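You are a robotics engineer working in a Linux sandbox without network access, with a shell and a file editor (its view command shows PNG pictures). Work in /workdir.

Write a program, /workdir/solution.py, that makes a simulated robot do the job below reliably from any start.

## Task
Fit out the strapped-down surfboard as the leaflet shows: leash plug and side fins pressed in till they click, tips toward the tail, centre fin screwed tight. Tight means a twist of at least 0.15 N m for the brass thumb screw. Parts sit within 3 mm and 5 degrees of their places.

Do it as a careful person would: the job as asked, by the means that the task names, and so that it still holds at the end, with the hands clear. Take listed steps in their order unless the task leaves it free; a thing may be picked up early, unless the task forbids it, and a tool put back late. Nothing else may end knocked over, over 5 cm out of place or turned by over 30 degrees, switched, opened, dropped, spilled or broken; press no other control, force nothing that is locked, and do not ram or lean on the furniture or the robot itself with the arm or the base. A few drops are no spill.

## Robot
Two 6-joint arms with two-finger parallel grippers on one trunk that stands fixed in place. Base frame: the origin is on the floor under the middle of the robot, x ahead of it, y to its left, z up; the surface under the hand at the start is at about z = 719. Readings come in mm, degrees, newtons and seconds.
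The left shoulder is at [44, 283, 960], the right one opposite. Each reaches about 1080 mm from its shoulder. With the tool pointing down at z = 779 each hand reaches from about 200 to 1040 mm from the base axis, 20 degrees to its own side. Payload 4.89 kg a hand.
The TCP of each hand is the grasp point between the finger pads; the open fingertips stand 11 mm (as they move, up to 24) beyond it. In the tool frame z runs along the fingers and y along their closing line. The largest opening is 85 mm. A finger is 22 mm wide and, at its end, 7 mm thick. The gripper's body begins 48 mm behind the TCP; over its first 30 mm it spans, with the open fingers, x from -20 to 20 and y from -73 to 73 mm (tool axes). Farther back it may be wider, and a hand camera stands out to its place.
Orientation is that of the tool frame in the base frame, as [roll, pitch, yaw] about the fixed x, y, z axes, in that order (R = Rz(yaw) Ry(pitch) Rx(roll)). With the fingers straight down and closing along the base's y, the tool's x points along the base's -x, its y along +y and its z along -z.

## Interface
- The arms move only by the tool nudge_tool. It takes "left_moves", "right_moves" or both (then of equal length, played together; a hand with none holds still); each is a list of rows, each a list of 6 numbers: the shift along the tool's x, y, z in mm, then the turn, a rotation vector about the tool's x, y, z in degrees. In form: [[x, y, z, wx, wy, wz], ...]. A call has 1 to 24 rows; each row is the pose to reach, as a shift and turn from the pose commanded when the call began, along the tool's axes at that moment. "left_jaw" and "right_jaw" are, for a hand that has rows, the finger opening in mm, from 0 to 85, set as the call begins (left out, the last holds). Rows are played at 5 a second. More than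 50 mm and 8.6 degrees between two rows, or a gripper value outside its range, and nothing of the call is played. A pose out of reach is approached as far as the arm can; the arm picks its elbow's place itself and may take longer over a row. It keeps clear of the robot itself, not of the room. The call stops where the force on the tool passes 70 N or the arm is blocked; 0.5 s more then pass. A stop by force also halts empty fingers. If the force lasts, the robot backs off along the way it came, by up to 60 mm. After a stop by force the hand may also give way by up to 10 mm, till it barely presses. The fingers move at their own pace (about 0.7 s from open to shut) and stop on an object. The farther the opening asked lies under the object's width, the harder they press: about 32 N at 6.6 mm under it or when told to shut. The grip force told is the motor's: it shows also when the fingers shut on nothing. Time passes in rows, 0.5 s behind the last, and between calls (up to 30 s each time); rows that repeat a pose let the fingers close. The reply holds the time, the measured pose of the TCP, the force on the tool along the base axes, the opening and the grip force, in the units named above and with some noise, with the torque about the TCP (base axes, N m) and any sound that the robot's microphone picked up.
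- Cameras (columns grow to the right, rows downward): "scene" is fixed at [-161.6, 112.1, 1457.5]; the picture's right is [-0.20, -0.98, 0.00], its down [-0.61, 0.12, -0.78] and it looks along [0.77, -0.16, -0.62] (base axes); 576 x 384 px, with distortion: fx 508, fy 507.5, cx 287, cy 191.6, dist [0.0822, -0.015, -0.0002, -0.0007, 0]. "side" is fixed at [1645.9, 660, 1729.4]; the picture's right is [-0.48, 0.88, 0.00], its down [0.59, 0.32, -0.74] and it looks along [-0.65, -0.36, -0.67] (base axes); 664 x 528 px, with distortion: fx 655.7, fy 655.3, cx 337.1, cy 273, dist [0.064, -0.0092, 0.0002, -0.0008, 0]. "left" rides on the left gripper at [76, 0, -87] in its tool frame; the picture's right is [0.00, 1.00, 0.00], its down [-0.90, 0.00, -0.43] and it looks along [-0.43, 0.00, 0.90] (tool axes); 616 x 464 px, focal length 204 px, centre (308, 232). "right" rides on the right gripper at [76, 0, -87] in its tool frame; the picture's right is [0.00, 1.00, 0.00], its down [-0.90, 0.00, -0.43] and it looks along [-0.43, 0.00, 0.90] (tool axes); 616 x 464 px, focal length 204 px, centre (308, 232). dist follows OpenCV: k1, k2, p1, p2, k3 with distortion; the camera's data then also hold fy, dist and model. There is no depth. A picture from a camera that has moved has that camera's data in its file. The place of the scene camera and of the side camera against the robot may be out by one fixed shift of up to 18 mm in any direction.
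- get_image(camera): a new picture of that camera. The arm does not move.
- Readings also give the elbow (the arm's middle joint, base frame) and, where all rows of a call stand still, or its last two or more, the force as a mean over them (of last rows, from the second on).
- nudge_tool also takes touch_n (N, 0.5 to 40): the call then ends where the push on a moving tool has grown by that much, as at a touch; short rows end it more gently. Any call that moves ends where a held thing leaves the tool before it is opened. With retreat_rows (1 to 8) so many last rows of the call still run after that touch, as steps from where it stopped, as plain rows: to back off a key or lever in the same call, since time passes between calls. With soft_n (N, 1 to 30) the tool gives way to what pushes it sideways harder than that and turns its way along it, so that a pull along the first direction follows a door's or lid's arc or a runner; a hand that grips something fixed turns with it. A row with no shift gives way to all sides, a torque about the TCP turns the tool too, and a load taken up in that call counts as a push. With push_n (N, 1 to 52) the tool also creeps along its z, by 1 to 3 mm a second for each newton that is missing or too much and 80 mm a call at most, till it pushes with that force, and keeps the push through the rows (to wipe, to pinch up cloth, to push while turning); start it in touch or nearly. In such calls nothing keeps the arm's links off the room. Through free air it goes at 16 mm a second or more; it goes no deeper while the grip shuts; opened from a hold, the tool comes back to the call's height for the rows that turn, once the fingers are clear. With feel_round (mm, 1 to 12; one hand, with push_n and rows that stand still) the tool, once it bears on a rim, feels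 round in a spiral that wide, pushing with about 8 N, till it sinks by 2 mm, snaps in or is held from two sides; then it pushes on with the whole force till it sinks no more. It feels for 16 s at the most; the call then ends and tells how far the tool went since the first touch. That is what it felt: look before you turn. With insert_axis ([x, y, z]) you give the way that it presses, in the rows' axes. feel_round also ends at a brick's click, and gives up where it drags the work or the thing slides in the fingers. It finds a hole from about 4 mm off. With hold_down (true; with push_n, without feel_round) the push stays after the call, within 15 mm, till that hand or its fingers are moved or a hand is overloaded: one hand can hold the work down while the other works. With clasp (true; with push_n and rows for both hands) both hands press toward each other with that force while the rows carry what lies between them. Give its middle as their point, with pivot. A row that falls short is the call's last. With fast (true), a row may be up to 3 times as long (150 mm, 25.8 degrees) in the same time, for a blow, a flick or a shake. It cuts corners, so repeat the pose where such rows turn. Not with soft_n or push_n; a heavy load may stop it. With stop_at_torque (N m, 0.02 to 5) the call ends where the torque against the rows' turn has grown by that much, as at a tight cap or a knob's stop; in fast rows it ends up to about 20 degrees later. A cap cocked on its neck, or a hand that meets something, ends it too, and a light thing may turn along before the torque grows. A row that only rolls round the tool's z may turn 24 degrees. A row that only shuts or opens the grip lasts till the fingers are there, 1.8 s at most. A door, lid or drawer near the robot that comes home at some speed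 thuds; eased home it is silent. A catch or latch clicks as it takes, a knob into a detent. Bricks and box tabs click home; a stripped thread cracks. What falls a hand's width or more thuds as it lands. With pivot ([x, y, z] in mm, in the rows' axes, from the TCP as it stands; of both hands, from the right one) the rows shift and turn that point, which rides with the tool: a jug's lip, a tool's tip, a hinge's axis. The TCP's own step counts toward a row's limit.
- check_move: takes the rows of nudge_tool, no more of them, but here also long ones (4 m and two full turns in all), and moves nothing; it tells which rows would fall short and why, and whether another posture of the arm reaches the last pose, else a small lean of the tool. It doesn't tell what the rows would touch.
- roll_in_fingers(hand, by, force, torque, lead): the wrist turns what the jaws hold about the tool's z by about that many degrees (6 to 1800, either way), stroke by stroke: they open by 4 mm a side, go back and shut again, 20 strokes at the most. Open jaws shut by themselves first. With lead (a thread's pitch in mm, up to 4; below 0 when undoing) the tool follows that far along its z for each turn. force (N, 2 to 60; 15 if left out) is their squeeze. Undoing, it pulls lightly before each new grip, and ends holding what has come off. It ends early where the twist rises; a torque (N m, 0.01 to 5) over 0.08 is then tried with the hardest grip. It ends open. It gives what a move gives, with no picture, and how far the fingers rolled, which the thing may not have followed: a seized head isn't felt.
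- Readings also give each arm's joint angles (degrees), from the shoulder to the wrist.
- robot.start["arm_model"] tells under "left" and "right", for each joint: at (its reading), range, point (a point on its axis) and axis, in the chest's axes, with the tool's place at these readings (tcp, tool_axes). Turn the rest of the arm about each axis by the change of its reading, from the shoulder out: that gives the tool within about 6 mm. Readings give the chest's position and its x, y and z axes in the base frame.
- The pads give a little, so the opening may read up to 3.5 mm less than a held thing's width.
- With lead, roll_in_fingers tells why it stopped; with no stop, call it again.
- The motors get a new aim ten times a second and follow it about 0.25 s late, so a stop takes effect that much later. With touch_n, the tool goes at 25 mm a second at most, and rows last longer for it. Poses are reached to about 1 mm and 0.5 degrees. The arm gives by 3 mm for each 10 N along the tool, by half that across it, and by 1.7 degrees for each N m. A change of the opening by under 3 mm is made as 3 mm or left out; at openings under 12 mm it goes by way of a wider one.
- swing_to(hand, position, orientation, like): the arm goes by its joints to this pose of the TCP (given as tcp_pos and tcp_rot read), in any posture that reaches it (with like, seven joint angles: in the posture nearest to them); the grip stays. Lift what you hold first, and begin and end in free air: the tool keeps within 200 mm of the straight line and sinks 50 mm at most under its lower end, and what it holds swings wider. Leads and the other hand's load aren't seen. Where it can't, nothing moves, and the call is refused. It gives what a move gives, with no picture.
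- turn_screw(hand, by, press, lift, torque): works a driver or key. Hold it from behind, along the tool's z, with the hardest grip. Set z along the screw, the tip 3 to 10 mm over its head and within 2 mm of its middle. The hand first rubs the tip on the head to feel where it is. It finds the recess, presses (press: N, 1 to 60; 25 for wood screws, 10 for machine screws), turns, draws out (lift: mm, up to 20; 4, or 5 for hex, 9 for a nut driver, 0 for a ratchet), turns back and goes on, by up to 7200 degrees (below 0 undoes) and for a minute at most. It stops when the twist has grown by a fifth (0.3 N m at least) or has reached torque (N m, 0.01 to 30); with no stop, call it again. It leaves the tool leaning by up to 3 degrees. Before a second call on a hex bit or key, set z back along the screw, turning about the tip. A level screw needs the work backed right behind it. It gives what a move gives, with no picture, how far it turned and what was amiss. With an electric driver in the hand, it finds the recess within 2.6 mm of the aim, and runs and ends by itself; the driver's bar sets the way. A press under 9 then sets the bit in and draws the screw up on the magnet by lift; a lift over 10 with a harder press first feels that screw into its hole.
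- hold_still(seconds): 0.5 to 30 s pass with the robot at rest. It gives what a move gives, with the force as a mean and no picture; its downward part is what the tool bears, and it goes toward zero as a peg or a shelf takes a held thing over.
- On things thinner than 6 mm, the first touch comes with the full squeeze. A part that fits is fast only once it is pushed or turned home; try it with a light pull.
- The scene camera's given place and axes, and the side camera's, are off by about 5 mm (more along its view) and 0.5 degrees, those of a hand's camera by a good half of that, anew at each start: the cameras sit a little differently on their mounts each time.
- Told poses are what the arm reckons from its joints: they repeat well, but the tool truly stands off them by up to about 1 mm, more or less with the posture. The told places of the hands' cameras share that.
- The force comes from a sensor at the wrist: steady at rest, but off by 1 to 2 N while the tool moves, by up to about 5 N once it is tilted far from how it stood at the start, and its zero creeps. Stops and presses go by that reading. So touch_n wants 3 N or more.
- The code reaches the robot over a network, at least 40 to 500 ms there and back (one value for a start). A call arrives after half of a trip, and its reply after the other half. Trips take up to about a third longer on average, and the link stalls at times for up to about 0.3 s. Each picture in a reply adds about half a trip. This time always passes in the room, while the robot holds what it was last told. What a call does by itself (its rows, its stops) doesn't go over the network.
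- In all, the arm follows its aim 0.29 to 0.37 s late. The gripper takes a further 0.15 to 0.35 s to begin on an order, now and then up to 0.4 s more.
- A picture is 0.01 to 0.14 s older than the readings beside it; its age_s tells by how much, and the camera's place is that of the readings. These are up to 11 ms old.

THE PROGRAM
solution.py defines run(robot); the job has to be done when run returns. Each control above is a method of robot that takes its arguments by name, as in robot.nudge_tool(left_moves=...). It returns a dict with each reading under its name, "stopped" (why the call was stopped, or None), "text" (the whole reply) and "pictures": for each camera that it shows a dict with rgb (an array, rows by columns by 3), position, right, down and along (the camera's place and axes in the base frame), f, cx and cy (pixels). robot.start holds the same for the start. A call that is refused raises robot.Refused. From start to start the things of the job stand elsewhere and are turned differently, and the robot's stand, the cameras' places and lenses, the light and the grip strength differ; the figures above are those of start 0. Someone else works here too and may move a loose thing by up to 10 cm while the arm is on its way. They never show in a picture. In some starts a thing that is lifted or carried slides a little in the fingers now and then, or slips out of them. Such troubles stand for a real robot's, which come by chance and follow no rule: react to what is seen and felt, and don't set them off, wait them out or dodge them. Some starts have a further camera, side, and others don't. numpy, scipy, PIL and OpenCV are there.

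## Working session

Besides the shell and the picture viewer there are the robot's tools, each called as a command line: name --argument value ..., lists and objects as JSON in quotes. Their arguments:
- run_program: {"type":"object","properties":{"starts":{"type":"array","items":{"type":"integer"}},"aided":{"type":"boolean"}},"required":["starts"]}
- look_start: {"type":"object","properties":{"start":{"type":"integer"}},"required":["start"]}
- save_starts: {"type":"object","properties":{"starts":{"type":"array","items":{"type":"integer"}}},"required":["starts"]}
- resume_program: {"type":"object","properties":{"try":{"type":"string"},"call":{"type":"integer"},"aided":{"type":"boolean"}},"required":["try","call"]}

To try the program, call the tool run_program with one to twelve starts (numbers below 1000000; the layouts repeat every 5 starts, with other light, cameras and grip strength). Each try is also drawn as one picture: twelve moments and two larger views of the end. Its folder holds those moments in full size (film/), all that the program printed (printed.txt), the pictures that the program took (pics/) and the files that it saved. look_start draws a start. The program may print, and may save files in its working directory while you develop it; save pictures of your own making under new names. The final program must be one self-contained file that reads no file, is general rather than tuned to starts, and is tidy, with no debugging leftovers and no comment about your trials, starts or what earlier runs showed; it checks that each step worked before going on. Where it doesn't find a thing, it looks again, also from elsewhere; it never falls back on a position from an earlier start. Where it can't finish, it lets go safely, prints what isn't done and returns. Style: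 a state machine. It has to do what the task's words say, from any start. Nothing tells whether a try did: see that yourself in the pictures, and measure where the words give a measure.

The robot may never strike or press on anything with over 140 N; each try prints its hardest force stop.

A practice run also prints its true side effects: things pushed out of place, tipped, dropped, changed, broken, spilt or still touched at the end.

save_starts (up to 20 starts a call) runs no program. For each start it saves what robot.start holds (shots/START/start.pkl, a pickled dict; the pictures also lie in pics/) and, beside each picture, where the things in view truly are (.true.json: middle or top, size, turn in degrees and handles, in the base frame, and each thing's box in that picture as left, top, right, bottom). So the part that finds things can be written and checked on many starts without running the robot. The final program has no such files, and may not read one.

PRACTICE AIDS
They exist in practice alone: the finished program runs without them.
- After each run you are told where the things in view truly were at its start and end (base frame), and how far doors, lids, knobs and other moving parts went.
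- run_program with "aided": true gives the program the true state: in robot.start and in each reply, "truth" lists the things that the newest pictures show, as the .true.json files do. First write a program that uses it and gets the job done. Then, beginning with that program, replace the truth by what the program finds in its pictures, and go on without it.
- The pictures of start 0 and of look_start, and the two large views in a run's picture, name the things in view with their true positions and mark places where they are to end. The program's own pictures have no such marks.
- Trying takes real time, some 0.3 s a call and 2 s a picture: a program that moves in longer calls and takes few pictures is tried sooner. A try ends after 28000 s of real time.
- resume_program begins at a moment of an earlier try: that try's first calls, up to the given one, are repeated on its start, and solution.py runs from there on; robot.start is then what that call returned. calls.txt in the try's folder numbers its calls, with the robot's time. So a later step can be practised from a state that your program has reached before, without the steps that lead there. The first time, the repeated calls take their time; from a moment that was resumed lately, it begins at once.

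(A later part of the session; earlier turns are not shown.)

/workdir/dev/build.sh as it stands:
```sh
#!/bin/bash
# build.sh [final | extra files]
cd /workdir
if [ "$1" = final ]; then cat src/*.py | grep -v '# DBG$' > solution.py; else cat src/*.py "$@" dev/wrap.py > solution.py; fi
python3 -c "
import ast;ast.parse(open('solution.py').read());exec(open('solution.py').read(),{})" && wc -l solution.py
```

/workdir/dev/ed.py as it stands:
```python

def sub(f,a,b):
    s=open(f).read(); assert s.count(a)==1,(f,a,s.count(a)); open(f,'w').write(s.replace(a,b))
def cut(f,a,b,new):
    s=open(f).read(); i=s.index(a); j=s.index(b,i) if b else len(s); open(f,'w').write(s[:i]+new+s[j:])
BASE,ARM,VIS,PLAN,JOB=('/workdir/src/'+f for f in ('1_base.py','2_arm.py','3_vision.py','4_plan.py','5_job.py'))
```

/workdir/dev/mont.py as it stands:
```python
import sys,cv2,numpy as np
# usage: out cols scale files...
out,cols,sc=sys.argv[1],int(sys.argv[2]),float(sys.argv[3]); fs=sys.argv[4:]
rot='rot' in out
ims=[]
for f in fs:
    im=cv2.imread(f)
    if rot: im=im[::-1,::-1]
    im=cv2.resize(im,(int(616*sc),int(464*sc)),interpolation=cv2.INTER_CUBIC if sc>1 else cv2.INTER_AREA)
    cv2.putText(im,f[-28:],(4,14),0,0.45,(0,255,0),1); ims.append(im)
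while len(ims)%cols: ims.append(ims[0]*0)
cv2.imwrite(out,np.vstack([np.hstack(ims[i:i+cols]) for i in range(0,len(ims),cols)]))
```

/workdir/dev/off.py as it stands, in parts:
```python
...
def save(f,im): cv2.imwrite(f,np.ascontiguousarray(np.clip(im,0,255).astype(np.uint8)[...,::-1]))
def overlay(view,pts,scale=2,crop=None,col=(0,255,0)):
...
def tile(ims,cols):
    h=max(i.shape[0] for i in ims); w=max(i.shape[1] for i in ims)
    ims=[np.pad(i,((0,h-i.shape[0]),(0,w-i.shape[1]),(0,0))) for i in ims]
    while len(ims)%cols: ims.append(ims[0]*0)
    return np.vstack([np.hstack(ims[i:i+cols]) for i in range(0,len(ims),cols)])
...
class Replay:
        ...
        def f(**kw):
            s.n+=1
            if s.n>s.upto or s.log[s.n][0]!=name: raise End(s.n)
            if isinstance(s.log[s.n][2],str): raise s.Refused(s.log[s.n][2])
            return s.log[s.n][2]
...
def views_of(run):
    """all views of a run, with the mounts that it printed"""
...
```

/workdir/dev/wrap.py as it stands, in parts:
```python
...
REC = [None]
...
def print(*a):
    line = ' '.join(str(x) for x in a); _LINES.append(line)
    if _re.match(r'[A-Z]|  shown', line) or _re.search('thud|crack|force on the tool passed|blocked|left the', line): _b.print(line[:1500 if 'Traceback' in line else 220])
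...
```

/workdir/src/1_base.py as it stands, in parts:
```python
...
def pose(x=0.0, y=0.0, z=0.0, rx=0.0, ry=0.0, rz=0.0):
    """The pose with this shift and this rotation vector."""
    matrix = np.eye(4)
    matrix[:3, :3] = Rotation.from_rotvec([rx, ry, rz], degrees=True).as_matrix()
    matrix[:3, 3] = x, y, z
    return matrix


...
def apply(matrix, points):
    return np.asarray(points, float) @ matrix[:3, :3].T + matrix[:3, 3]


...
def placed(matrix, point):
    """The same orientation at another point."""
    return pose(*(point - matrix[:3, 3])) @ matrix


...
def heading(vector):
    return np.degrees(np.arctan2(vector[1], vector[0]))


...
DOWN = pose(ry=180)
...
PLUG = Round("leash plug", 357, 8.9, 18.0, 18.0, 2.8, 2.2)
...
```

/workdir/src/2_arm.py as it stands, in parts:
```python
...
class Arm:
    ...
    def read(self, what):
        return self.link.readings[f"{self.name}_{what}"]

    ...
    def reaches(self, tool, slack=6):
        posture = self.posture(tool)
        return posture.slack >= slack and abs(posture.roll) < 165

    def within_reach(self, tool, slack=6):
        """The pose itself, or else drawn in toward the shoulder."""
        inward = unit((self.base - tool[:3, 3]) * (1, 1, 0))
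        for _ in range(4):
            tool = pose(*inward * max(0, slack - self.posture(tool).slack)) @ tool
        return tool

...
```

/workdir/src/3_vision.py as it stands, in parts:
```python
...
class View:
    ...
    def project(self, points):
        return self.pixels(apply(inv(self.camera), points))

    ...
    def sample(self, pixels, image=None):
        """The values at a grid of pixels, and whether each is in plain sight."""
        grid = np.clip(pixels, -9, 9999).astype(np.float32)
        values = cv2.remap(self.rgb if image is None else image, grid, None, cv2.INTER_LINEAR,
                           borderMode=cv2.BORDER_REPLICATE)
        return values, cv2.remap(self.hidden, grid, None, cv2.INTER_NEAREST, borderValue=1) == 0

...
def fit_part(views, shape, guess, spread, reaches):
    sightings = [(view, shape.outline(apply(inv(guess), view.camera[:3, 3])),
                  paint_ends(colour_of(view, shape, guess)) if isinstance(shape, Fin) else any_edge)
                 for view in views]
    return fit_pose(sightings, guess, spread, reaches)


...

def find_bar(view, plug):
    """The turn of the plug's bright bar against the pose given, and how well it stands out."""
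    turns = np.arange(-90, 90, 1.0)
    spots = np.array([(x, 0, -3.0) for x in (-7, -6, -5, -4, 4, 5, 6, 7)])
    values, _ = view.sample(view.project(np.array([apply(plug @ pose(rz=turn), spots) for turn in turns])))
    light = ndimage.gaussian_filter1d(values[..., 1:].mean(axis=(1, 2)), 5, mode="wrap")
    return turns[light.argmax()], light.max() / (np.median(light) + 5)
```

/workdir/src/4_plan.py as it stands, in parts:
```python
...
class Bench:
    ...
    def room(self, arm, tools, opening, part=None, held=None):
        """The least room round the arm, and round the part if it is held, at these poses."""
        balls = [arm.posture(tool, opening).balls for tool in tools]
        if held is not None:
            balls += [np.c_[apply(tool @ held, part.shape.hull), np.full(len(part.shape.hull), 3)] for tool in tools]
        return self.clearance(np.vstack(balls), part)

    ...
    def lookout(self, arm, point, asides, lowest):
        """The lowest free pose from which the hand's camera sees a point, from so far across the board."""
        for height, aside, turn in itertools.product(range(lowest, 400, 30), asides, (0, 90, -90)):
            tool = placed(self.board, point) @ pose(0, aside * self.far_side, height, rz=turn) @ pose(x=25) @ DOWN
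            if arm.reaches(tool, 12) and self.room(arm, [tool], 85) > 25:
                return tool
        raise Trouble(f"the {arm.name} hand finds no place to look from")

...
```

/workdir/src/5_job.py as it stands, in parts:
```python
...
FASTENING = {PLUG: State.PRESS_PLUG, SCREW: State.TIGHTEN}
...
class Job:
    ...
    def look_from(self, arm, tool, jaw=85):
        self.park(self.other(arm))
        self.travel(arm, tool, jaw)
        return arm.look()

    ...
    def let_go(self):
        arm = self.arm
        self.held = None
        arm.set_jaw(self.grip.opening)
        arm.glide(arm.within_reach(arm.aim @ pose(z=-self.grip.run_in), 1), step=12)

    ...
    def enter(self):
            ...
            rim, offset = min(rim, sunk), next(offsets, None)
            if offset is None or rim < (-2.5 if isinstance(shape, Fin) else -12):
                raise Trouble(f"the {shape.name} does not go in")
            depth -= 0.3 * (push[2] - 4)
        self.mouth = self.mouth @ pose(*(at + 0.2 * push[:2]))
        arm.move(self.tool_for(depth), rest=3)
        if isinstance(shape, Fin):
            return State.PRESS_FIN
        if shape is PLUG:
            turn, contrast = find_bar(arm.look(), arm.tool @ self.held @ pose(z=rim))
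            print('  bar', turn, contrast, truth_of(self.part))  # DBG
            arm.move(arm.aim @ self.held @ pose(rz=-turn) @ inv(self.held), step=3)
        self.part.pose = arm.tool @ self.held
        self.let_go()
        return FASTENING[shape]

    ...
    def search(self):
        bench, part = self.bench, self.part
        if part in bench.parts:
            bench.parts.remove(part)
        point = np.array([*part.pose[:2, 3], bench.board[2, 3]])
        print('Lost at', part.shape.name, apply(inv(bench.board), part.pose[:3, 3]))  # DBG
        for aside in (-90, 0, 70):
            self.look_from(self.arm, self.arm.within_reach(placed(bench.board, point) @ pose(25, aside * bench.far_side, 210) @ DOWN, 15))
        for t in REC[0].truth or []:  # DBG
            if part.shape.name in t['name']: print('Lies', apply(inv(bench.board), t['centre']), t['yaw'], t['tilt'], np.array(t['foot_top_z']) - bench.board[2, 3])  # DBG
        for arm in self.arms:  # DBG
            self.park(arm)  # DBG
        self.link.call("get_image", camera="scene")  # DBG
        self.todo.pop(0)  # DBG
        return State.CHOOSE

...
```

```bash
cd /workdir && grep -n '^==' runs/012_start19/dbg.txt | head -50 | tr '\n' ';'; echo; ls runs/012_start19/pics/*.png | xargs -n1 basename | tr '\n' ' '; grep -h 'seated\|standing\|  bar\|proud\|^survey' runs/012_*/dbg.txt | cut -c1-200 | sort -s -k1,3
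```

```text
1:== #0 t=0 survey;3:== #0 t=0 calibrate;6:== #33 t=76 study_rack;10:== #40 t=89 choose;12:== #40 t=89 locate;15:== #47 t=109 grasp;17:== #50 t=116 carry;20:== #51 t=120 recover;21:== #54 t=126 search;24:== #63 t=142 choose;26:== #63 t=142 locate;28:== #66 t=151 grasp;30:== #69 t=161 carry;33:== #72 t=169 enter;45:== #85 t=192 press_fin;51:== #93 t=208 inspect;54:== #95 t=211 choose;56:== #95 t=211 locate;59:== #99 t=218 grasp;61:== #102 t=226 carry;65:== #106 t=235 enter;72:== #116 t=255 tighten;80:== #124 t=436 inspect;83:== #127 t=444 choose;85:== #127 t=444 locate;87:== #129 t=449 grasp;89:== #132 t=459 carry;92:== #134 t=466 recover;93:== #137 t=474 search;97:== #146 t=491 choose;99:== #146 t=491 locate;101:== #149 t=501 grasp;103:== #152 t=510 carry;106:== #156 t=520 enter;114:== #165 t=537 press_fin;121:== #173 t=552 inspect;124:== #175 t=555 choose;126:== #175 t=555 locate;128:== #178 t=563 grasp;130:== #181 t=573 carry;133:== #185 t=584 enter;141:== #194 t=601 press_fin;149:== #203 t=617 inspect;152:== #205 t=620 choose;154:== #205 t=620 locate;156:== #208 t=627 grasp;158:== #211 t=636 carry;161:== #215 t=645 enter;169:== #224 t=662 press_fin;176:== #232 t=677 inspect;
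000_left.png 000_right.png 000_scene.png 000_side.png 004_left.png 008_left.png 010_left.png 013_left.png 015_left.png 018_left.png 020_left.png 026_right.png 030_right.png 032_right.png 035_right.png 037_right.png 040_right.png 042_right.png 046_right.png 048_right.png 051_right.png 058_left.png 060_left.png 072_left.png 074_left.png 077_left.png 081_scene.png 085_left.png 092_left.png 119_left.png 121_left.png 124_left.png 132_left.png 146_left.png 159_left.png 161_left.png 172_left.png 174_left.png 176_left.png 180_scene.png 183_left.png 191_left.png 211_left.png 214_left.png 222_left.png 243_left.png 246_left.png 254_left.png 274_left.png    clicked True proud 0.6820719613466508
   clicked True proud 0.07355338245429266
   clicked True proud 0.5662739623618336
   clicked True proud 0.8600832536940288
  bar -1.0 8.602385 T[ 815 -196  818] y-105 t0 f808
  bar -2.0 7.0775967 T[710 106 815] y-130 t0 f806
  bar -4.0 10.248959 T[698 194 813] y-120 t0 f804
  bar 2.0 5.5430384 T[ 830 -124  821] y-98 t0 f812
  seated leash plug [-0.04  0.08  0.69  0.    0.   -0.  ] 0.95 58 [ 25.06 -74.81  60.23] T[698 194 802] y-116 t0 f793
  seated leash plug [0.08 0.02 0.82 0.   0.   0.  ] 0.95 58 [ 24.83 -74.97  60.28] T[710 106 803] y-128 t0 f794
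  seated leash plug [ 0.05  0.    0.74  0.    0.   -0.  ] 0.95 58 [ 25.21 -74.76  59.55] T[ 830 -124  809] y-100 t0 f800
  seated leash plug [0.03 0.05 0.68 0.   0.   0.  ] 0.85 52 [ 25.05 -74.96  59.9 ] T[ 815 -196  806] y-104 t0 f797
  seated orange side fin [0.81 0.07 0.64 0.07 0.36 0.  ] 0.87 33 [  25. -125.   60.] T[962 373 858] y-121 t0 f794
  seated orange side fin [ 0.61 -0.07  0.48 -0.04  0.45  0.  ] 0.75 30 [ 25. 125.  60.] T[729 511 858] y-121 t0 f794
  seated orange side fin [-0.1   0.1  -0.64 -0.01  0.35 -0.  ] 0.78 38 [  25. -125.   60.] T[997 246 859] y-129 t0 f795
  seated orange side fin [ 0.24 -0.04  1.02  0.01  0.07 -0.  ] 0.71 29 [ 25. 125.  60.] T[786 415 859] y-129 t0 f795
  seated orange side fin [ 0.82  0.08  0.7   0.05  0.29 -0.  ] 0.94 34 [  25. -125.   60.] T[994 370 855] y-122 t0 f792
  seated orange side fin [-0.01 -0.06  0.29 -0.06  0.08 -0.  ] 0.83 30 [ 25. 125.  60.] T[765 513 855] y-122 t0 f792
  seated orange side fin [ 1.16  0.08  1.75  0.06  0.58 -0.  ] 0.89 33 [  25.  -125.    61.2] T[741 182 866] y-99 t0 f802
  seated orange side fin [ 0.02  0.09  0.36  0.07  0.36 -0.  ] 0.92 34 [  25. -125.   60.] T[1007  140  865] y-99 t0 f801
  seated orange side fin [ 0.53  0.09  0.47  0.06  0.41 -0.  ] 0.92 34 [  25. -125.   60.] T[741 182 865] y-99 t0 f801
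  seated orange side fin [-0.63  0.07  1.51  0.01 -0.06 -0.  ] 0.76 32 [  25.  -125.    61.2] T[753 117 863] y-104 t0 f799
  seated orange side fin [-0.24  0.06  0.63  0.02  0.1  -0.  ] 0.8 33 [  25. -125.   60.] T[753 117 862] y-104 t0 f798
  seated orange side fin [ 0.32 -0.02  0.64 -0.05  0.62 -0.  ] 0.85 28 [ 25. 125.  60.] T[729 511 858] y-121 t0 f794
  seated teal centre fin [ 0.11  0.08  1.49 -0.03  0.76  0.  ] 0.88 30 [  24.46 -125.05   60.48] T[760 298 868] y-121 t0 f793
  seated teal centre fin [ 0.45  0.08  1.19 -0.03  0.37  0.  ] 0.81 30 [  25.17 -124.6    60.59] T[787 200 869] y-129 t0 f794
  seated teal centre fin [ 0.38  0.06  1.29 -0.01  0.65  0.  ] 0.89 31 [  24.75 -124.62   59.94] T[791 299 866] y-122 t0 f791
  seated teal centre fin [ 0.5   0.08  1.24 -0.03  0.69 -0.  ] 0.91 31 [  24.96 -124.85   59.78] T[848  -4 875] y-99 t0 f800
  seated teal centre fin [ 0.48  0.08  1.06 -0.01  0.67  0.  ] 0.89 32 [  25.27 -125.19   60.28] T[844 -78 872] y-104 t0 f797
  seated teal centre fin [ 0.99  0.02  1.31  0.05  0.56 -0.  ] 0.94 30 [  25.98 -125.26   60.39] T[760 298 868] y-121 t0 f793
  seated thumb screw [ 0.02 -0.03 -0.42  0.    0.   -0.  ] 0.85 52 [ 24.94 -74.84  60.02] T[801 367 811] y-123 t0 f796
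  seated thumb screw [-0.1   0.06 -0.55  0.    0.   -0.  ] 0.89 54 [ 24.93 -74.88  59.74] T[837 262 813] y-128 t0 f797
  seated thumb screw [ 0.01  0.02 -0.31  0.    0.   -0.  ] 0.9 55 [ 24.94 -75.16  59.84] T[833 367 809] y-135 t0 f793
  seated thumb screw [-0.01 -0.01 -0.74  0.    0.    0.  ] 0.84 51 [ 24.94 -75.04  59.75] T[861  75 818] y-99 t0 f803
  seated thumb screw [ 0.05 -0.07 -0.47  0.    0.    0.  ] 0.85 52 [ 25.3  -75.12  59.85] T[863   0 815] y-107 t0 f800
  seated thumb screw [-0.2   0.1  -0.55  0.    0.    0.  ] 0.84 51 [ 25.14 -75.06  59.94] T[801 367 811] y-123 t0 f796
  seated yellow side fin [ 0.73  0.02  0.58  0.19 -0.04  0.  ] 0.92 47 [  24.45 -125.13  120.24] T[865 259 847] y-121 t0 f794
  seated yellow side fin [0.41 0.04 0.9  0.02 0.14 0.  ] 0.82 37 [  24.88 -124.92   60.19] T[675 371 847] y-121 t0 f794
  seated yellow side fin [ 0.75  0.01  0.28  0.2  -0.35 -0.  ] 0.9 46 [  25.02 -124.43  120.28] T[885 147 848] y-129 t0 f795
  seated yellow side fin [ 0.47  0.03  0.04  0.06 -0.05 -0.  ] 0.81 38 [  25. -125.   60.] T[713 285 848] y-129 t0 f795
  seated yellow side fin [ 0.8   0.    0.69  0.16 -0.27  0.  ] 0.9 46 [  24.74 -125.05  119.75] T[894 258 845] y-122 t0 f792
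  seated yellow side fin [ 0.22  0.04  0.57  0.02 -0.1   0.  ] 0.85 40 [  25.04 -124.42   59.62] T[708 374 845] y-122 t0 f792
  seated yellow side fin [ 0.77  0.04  1.47  0.17  0.63 -0.  ] 0.9 46 [  24.92 -125.02  119.69] T[960  -2 854] y-99 t0 f801
  seated yellow side fin [ 0.35  0.05  0.84  0.01 -0.07  0.  ] 0.85 40 [  25.01 -124.9    59.97] T[743  32 854] y-99 t0 f801
  seated yellow side fin [0.6  0.04 1.01 0.17 0.44 0.  ] 0.82 42 [  25.03 -125.31  119.78] T[955 -85 851] y-104 t0 f798
  seated yellow side fin [ 0.42  0.06  0.44  0.01 -0.17  0.  ] 0.83 39 [  25.84 -125.21   60.01] T[742 -32 851] y-104 t0 f798
  seated yellow side fin [ 0.56  0.02  0.21  0.15 -0.3   0.  ] 0.86 44 [  25.1  -124.98  120.1 ] T[864 259 847] y-121 t0 f794
  seated yellow side fin [-0.57  0.09  0.89 -0.05  0.12 -0.  ] 0.87 41 [  25. -125.   60.] T[675 371 847] y-121 t0 f794
  standing [ 0.22  0.18 13.71  0.    0.    0.  ] 0.8870967741935484 (np.float64(6.0), np.float32(9.897512)) T[698 194 813] y-116 t0 f804
  standing [ 0.28 -0.56 22.09  0.    0.   -0.  ] 0.9032258064516129 (np.float64(78.0), np.float32(0.8916418)) T[837 262 817] y-123 t0 f801
  standing [ 0.45  0.74 22.18  0.    0.   -0.  ] 0.8387096774193549 (np.float64(-52.0), np.float32(0.93631977)) T[801 367 815] y-122 t0 f800
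  standing [ 0.51  0.24 22.59  0.    0.   -0.  ] 0.8870967741935484 (np.float64(-53.0), np.float32(0.9116085)) T[863   0 819] y-104 t0 f804
  standing [ 0.55 -0.06 13.36  0.    0.   -0.  ] 0.6774193548387096 (np.float64(-2.0), np.float32(7.0681453)) T[ 815 -196  817] y-104 t0 f808
  standing [ 0.63  0.46 23.01  0.    0.    0.  ] 0.8387096774193549 (np.float64(-69.0), np.float32(0.9445159)) T[801 367 815] y-121 t0 f800
  standing [ 0.71 -0.58 13.54  0.    0.   -0.  ] 0.7419354838709677 (np.float64(1.0), np.float32(7.999419)) T[710 106 815] y-128 t0 f806
  standing [ 0.99  0.18 14.13  0.    0.   -0.  ] 0.8870967741935484 (np.float64(-2.0), np.float32(8.037962)) T[ 830 -124  821] y-100 t0 f812
  standing [-0.06  0.72 22.75  0.    0.   -0.  ] 0.7419354838709677 (np.float64(-61.0), np.float32(0.91948295)) T[861  75 822] y-98 t0 f807
  standing [-0.57 -0.19 23.37  0.    0.   -0.  ] 0.8064516129032258 (np.float64(-77.0), np.float32(0.90845907)) T[833 367 813] y-129 t0 f798
survey 1 0.4235254 [370.  -78.  -71.7   0.    0.    0. ]
survey 2 0.43776587 [340.  -84.  -71.7   0.    0.   -0. ]
survey 2 0.48715487 [358.  -66.  -71.7   0.    0.   -0. ]
survey 3 0.59266466 [346.  -78.  -71.7   0.    0.   -0. ]
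survey 4 0.3960307 [370.  -60.  -71.7   0.    0.    0. ]
survey 4 0.51110077 [340.  -84.  -71.7   0.    0.   -0. ]
```

```bash
cd /workdir && P=runs/012_start19/pics; python3 dev/mont.py pics/a.png 3 1 $P/072_left.png $P/074_left.png $P/081_scene.png $P/172_left.png $P/176_left.png $P/180_scene.png
```

```text
(no output)
```

View /workdir/pics/a.png

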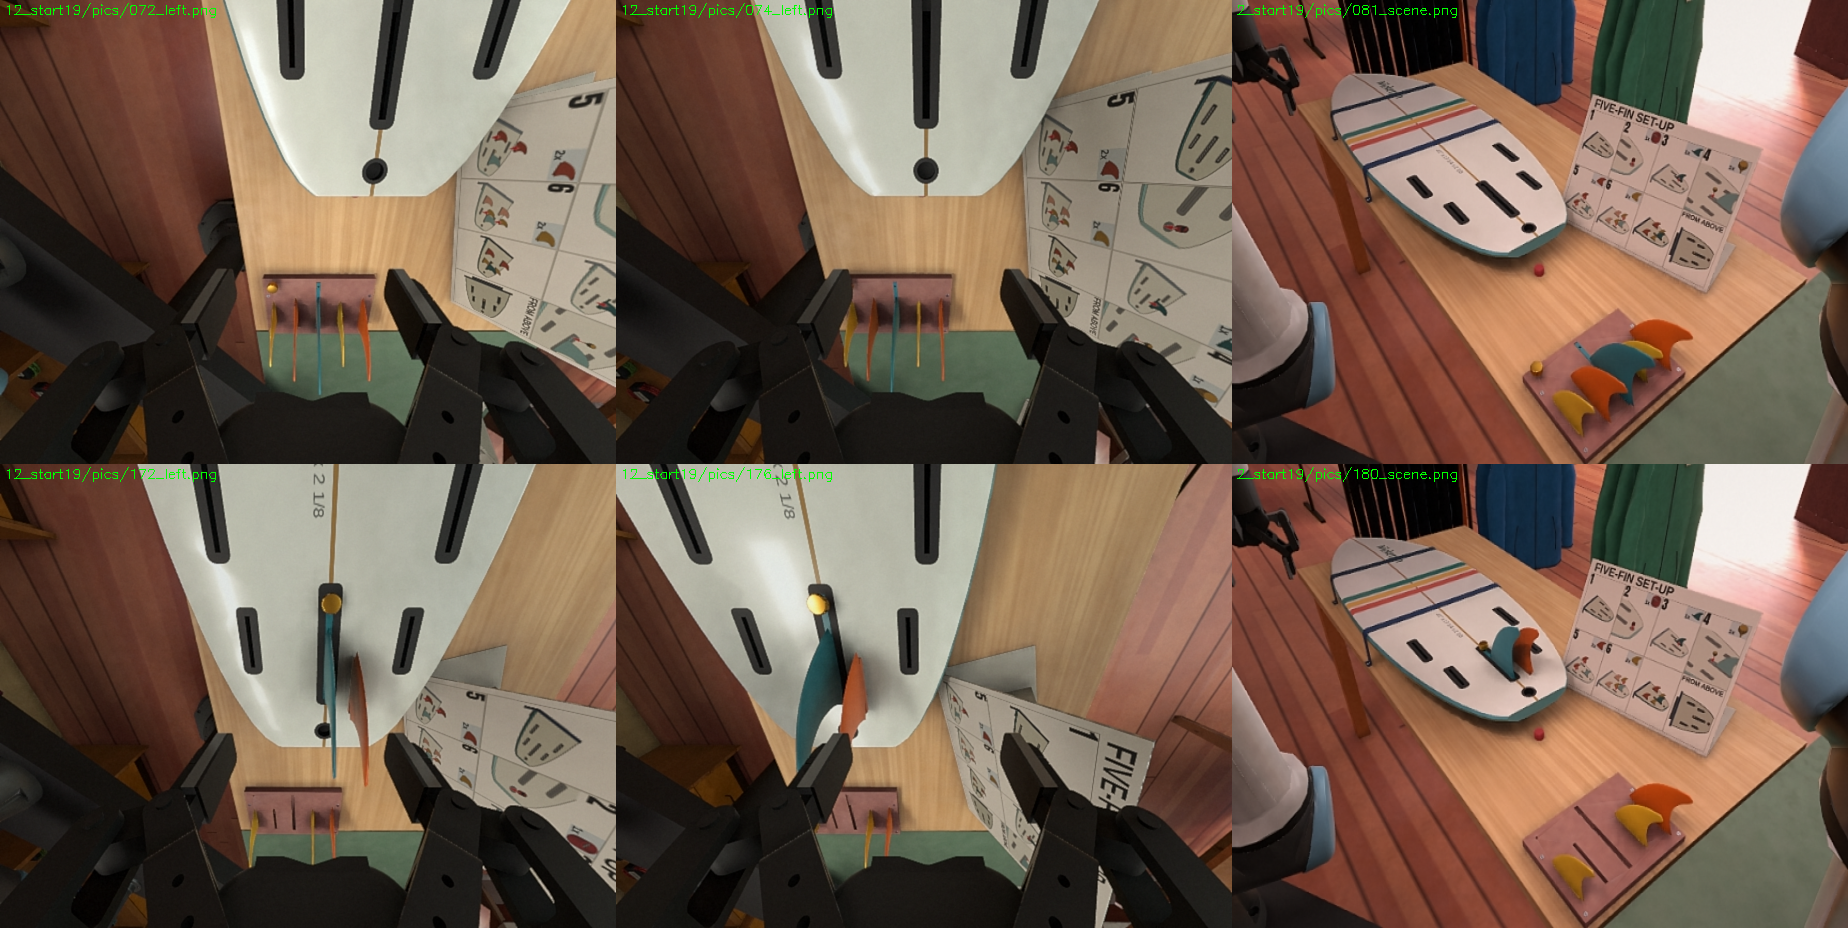

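```bash
cd /workdir && cat > /tmp/e.py <<'E'
exec(open('/workdir/dev/ed.py').read())
sub(PLAN,'''            if arm.reaches(tool, 12) and self.room(arm, [tool], 85) > 25:
''','''            tool = arm.within_reach(tool, 12)
            if arm.reaches(tool) and self.room(arm, [tool], 85) > 22:
''')
cut(VIS,'def find_bar',None,'''def find_bar(view, plug):
    """The turn of the plug's bright bar against the pose given, and how well it stands out."""
    turns, across = np.arange(-90, 90, 1.0), np.arange(-4, 4.1, 0.25)
    spots = np.array([[(x, y, -3.0) for x in (-7, -6, -5, -4, 4, 5, 6, 7)] for y in across])
    points = np.array([apply(plug @ pose(rz=turn), spots) for turn in turns])
    values, _ = view.sample(view.project(points).reshape(len(turns), -1, 2))
    light = values[..., 1:].reshape(len(turns), len(across), -1).mean(axis=2)
    light = ndimage.gaussian_filter(light, (5, 3), mode="nearest").max(axis=1)
    return turns[light.argmax()], light.max() / (np.median(light) + 5)
''')
sub(JOB,'''        for aside in (-90, 0, 70):
            self.look_from(self.arm, self.arm.within_reach(placed(bench.board, point) @ pose(25, aside * bench.far_side, 210) @ DOWN, 15))
''','''        for x, y in ((25, -90), (25, 70), (190, 0)):
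            self.look_from(self.arm, self.arm.within_reach(placed(bench.board, point) @ pose(x, y * bench.far_side, 210) @ DOWN, 15))
''')
sub(JOB,'''        for t in REC[0].truth or []:  # DBG
            if part.shape.name in t['name']: print('Lies', apply(inv(bench.board), t['centre']), t['yaw'], t['tilt'], np.array(t['foot_top_z']) - bench.board[2, 3])  # DBG
''','''            for t in REC[0].truth or []:  # DBG
                if part.shape.name in t['name'] and y >= 0 and not any(norm(apply(p.pose, (12, 0, 49)) - t['centre']) < 9 for p in bench.parts): print('Lies', apply(inv(bench.board), t['centre']), t['yaw'] - round(heading(bench.board[:3, 0])), t['tilt'], np.array(t['foot_top_z']) - bench.board[2, 3])  # DBG
''')
E
python3 /tmp/e.py; cat > dev/t5.py <<'E'
exec(open('/workdir/dev/off.py').read())
ims=[]
for run in ('012_start14','012_start15','012_start17','012_start18','011_start13','011_start9'):
    V,B,log=views_of(run)
    for v in V.values():
        if v.state in('locate','enter','press_plug','grasp','carry') and v.n<66 and v.truth:
            t=[t for t in v.truth if 'plug' in t['name']]
            if not t: continue
            t=t[0]; P=pose(*t['centre'],rz=t['yaw'])@pose(z=9); f=fit_part([v],PLUG,P,(1,1,0.3,0,0,0),(3,2))
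            print(run,v.n,v.state,find_bar(v,P)[0],find_bar(v,f.pose)[0],find_bar(v,P@pose(1,1,1))[0],round(float(find_bar(v,P)[1]),1),round(f.share,2))
            if run=='012_start14': ims.append(overlay(v,apply(P,[(-8,0,-3),(8,0,-3)]),5,36))
save('pics/a.png',tile(ims,5))
E
python3 dev/t5.py; dev/build.sh
```

```text
012_start14 45 locate -1.0 -1.0 -1.0 2.0 0.98
012_start14 47 locate 0.0 0.0 -1.0 2.2 0.93
012_start14 53 carry -2.0 -3.0 -2.0 2.1 0.8
012_start14 62 enter -2.0 -3.0 -2.0 2.1 0.69
012_start15 44 locate 1.0 0.0 1.0 2.0 0.97
012_start15 46 locate 1.0 1.0 0.0 1.8 0.92
012_start15 52 carry 1.0 1.0 0.0 1.8 0.67
012_start15 60 enter 1.0 0.0 0.0 1.8 0.51
012_start15 65 press_plug 1.0 0.0 1.0 1.9 0.75
012_start17 42 locate 0.0 0.0 -1.0 1.8 0.95
012_start17 44 locate 0.0 -1.0 0.0 1.5 1.0
012_start17 50 carry 2.0 1.0 -1.0 1.8 0.76
012_start17 58 enter 1.0 2.0 -1.0 1.8 0.6
012_start17 63 press_plug 0.0 -1.0 -2.0 2.0 0.9
012_start18 42 locate 1.0 1.0 2.0 1.7 1.0
012_start18 44 locate -1.0 0.0 -1.0 1.5 0.89
012_start18 50 carry -1.0 -2.0 -3.0 1.9 0.61
012_start18 58 enter -1.0 0.0 -3.0 1.9 0.46
012_start18 63 press_plug -2.0 -2.0 -3.0 2.1 0.68
011_start13 42 grasp 0.0 0.0 -1.0 1.8 0.95
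011_start13 44 grasp 0.0 0.0 0.0 1.7 0.93
011_start13 47 grasp -1.0 -1.0 -2.0 1.1 0.72
011_start13 50 carry 3.0 3.0 3.0 1.5 0.69
011_start13 57 press_plug -1.0 -1.0 -2.0 1.8 0.84
011_start9 45 grasp 1.0 0.0 1.0 1.8 0.97
011_start9 47 grasp -2.0 -2.0 0.0 1.7 0.85
011_start9 50 grasp -2.0 -3.0 -2.0 1.5 0.65
011_start9 53 carry -1.0 -1.0 -3.0 2.0 0.72
1401 solution.py
```

View /workdir/pics/a.png

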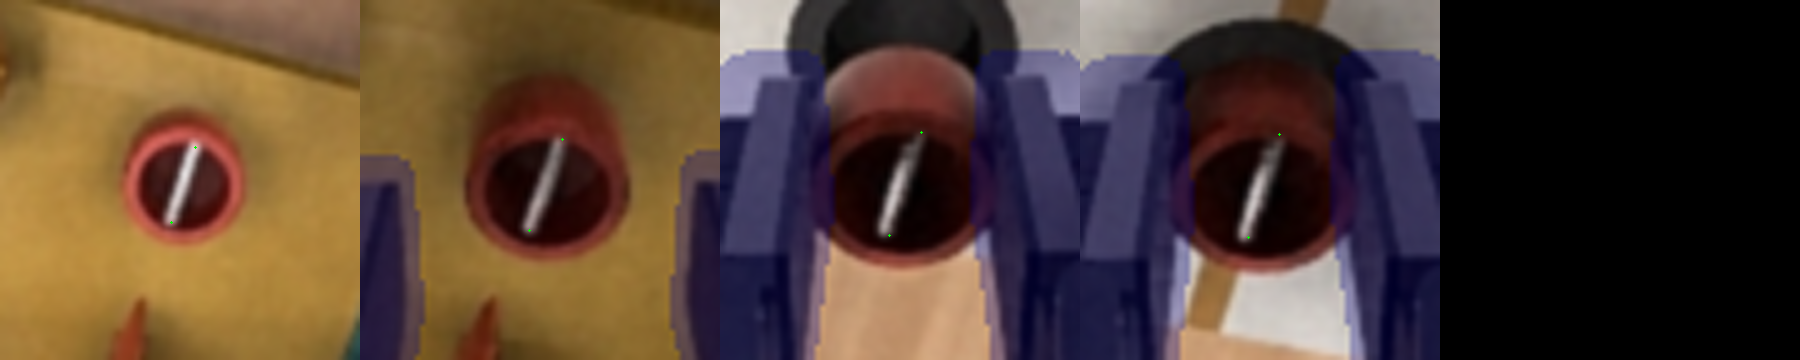

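```bash
cd /workdir && cat > /tmp/e.py <<'E'
exec(open('/workdir/dev/ed.py').read())
cut(JOB,'''        if shape is PLUG:
            turn, contrast''','''        self.part.pose = arm.tool @ self.held
        self.let_go()
        return FASTENING''','')
sub(VIS,'''mode="nearest").max(axis=1)
    return turns[light.argmax()], light.max()''','''mode="nearest")
    return turns[light.max(axis=1).argmax()], light.max()''')
E
python3 /tmp/e.py; dev/build.sh
```

```text
1397 solution.py
```

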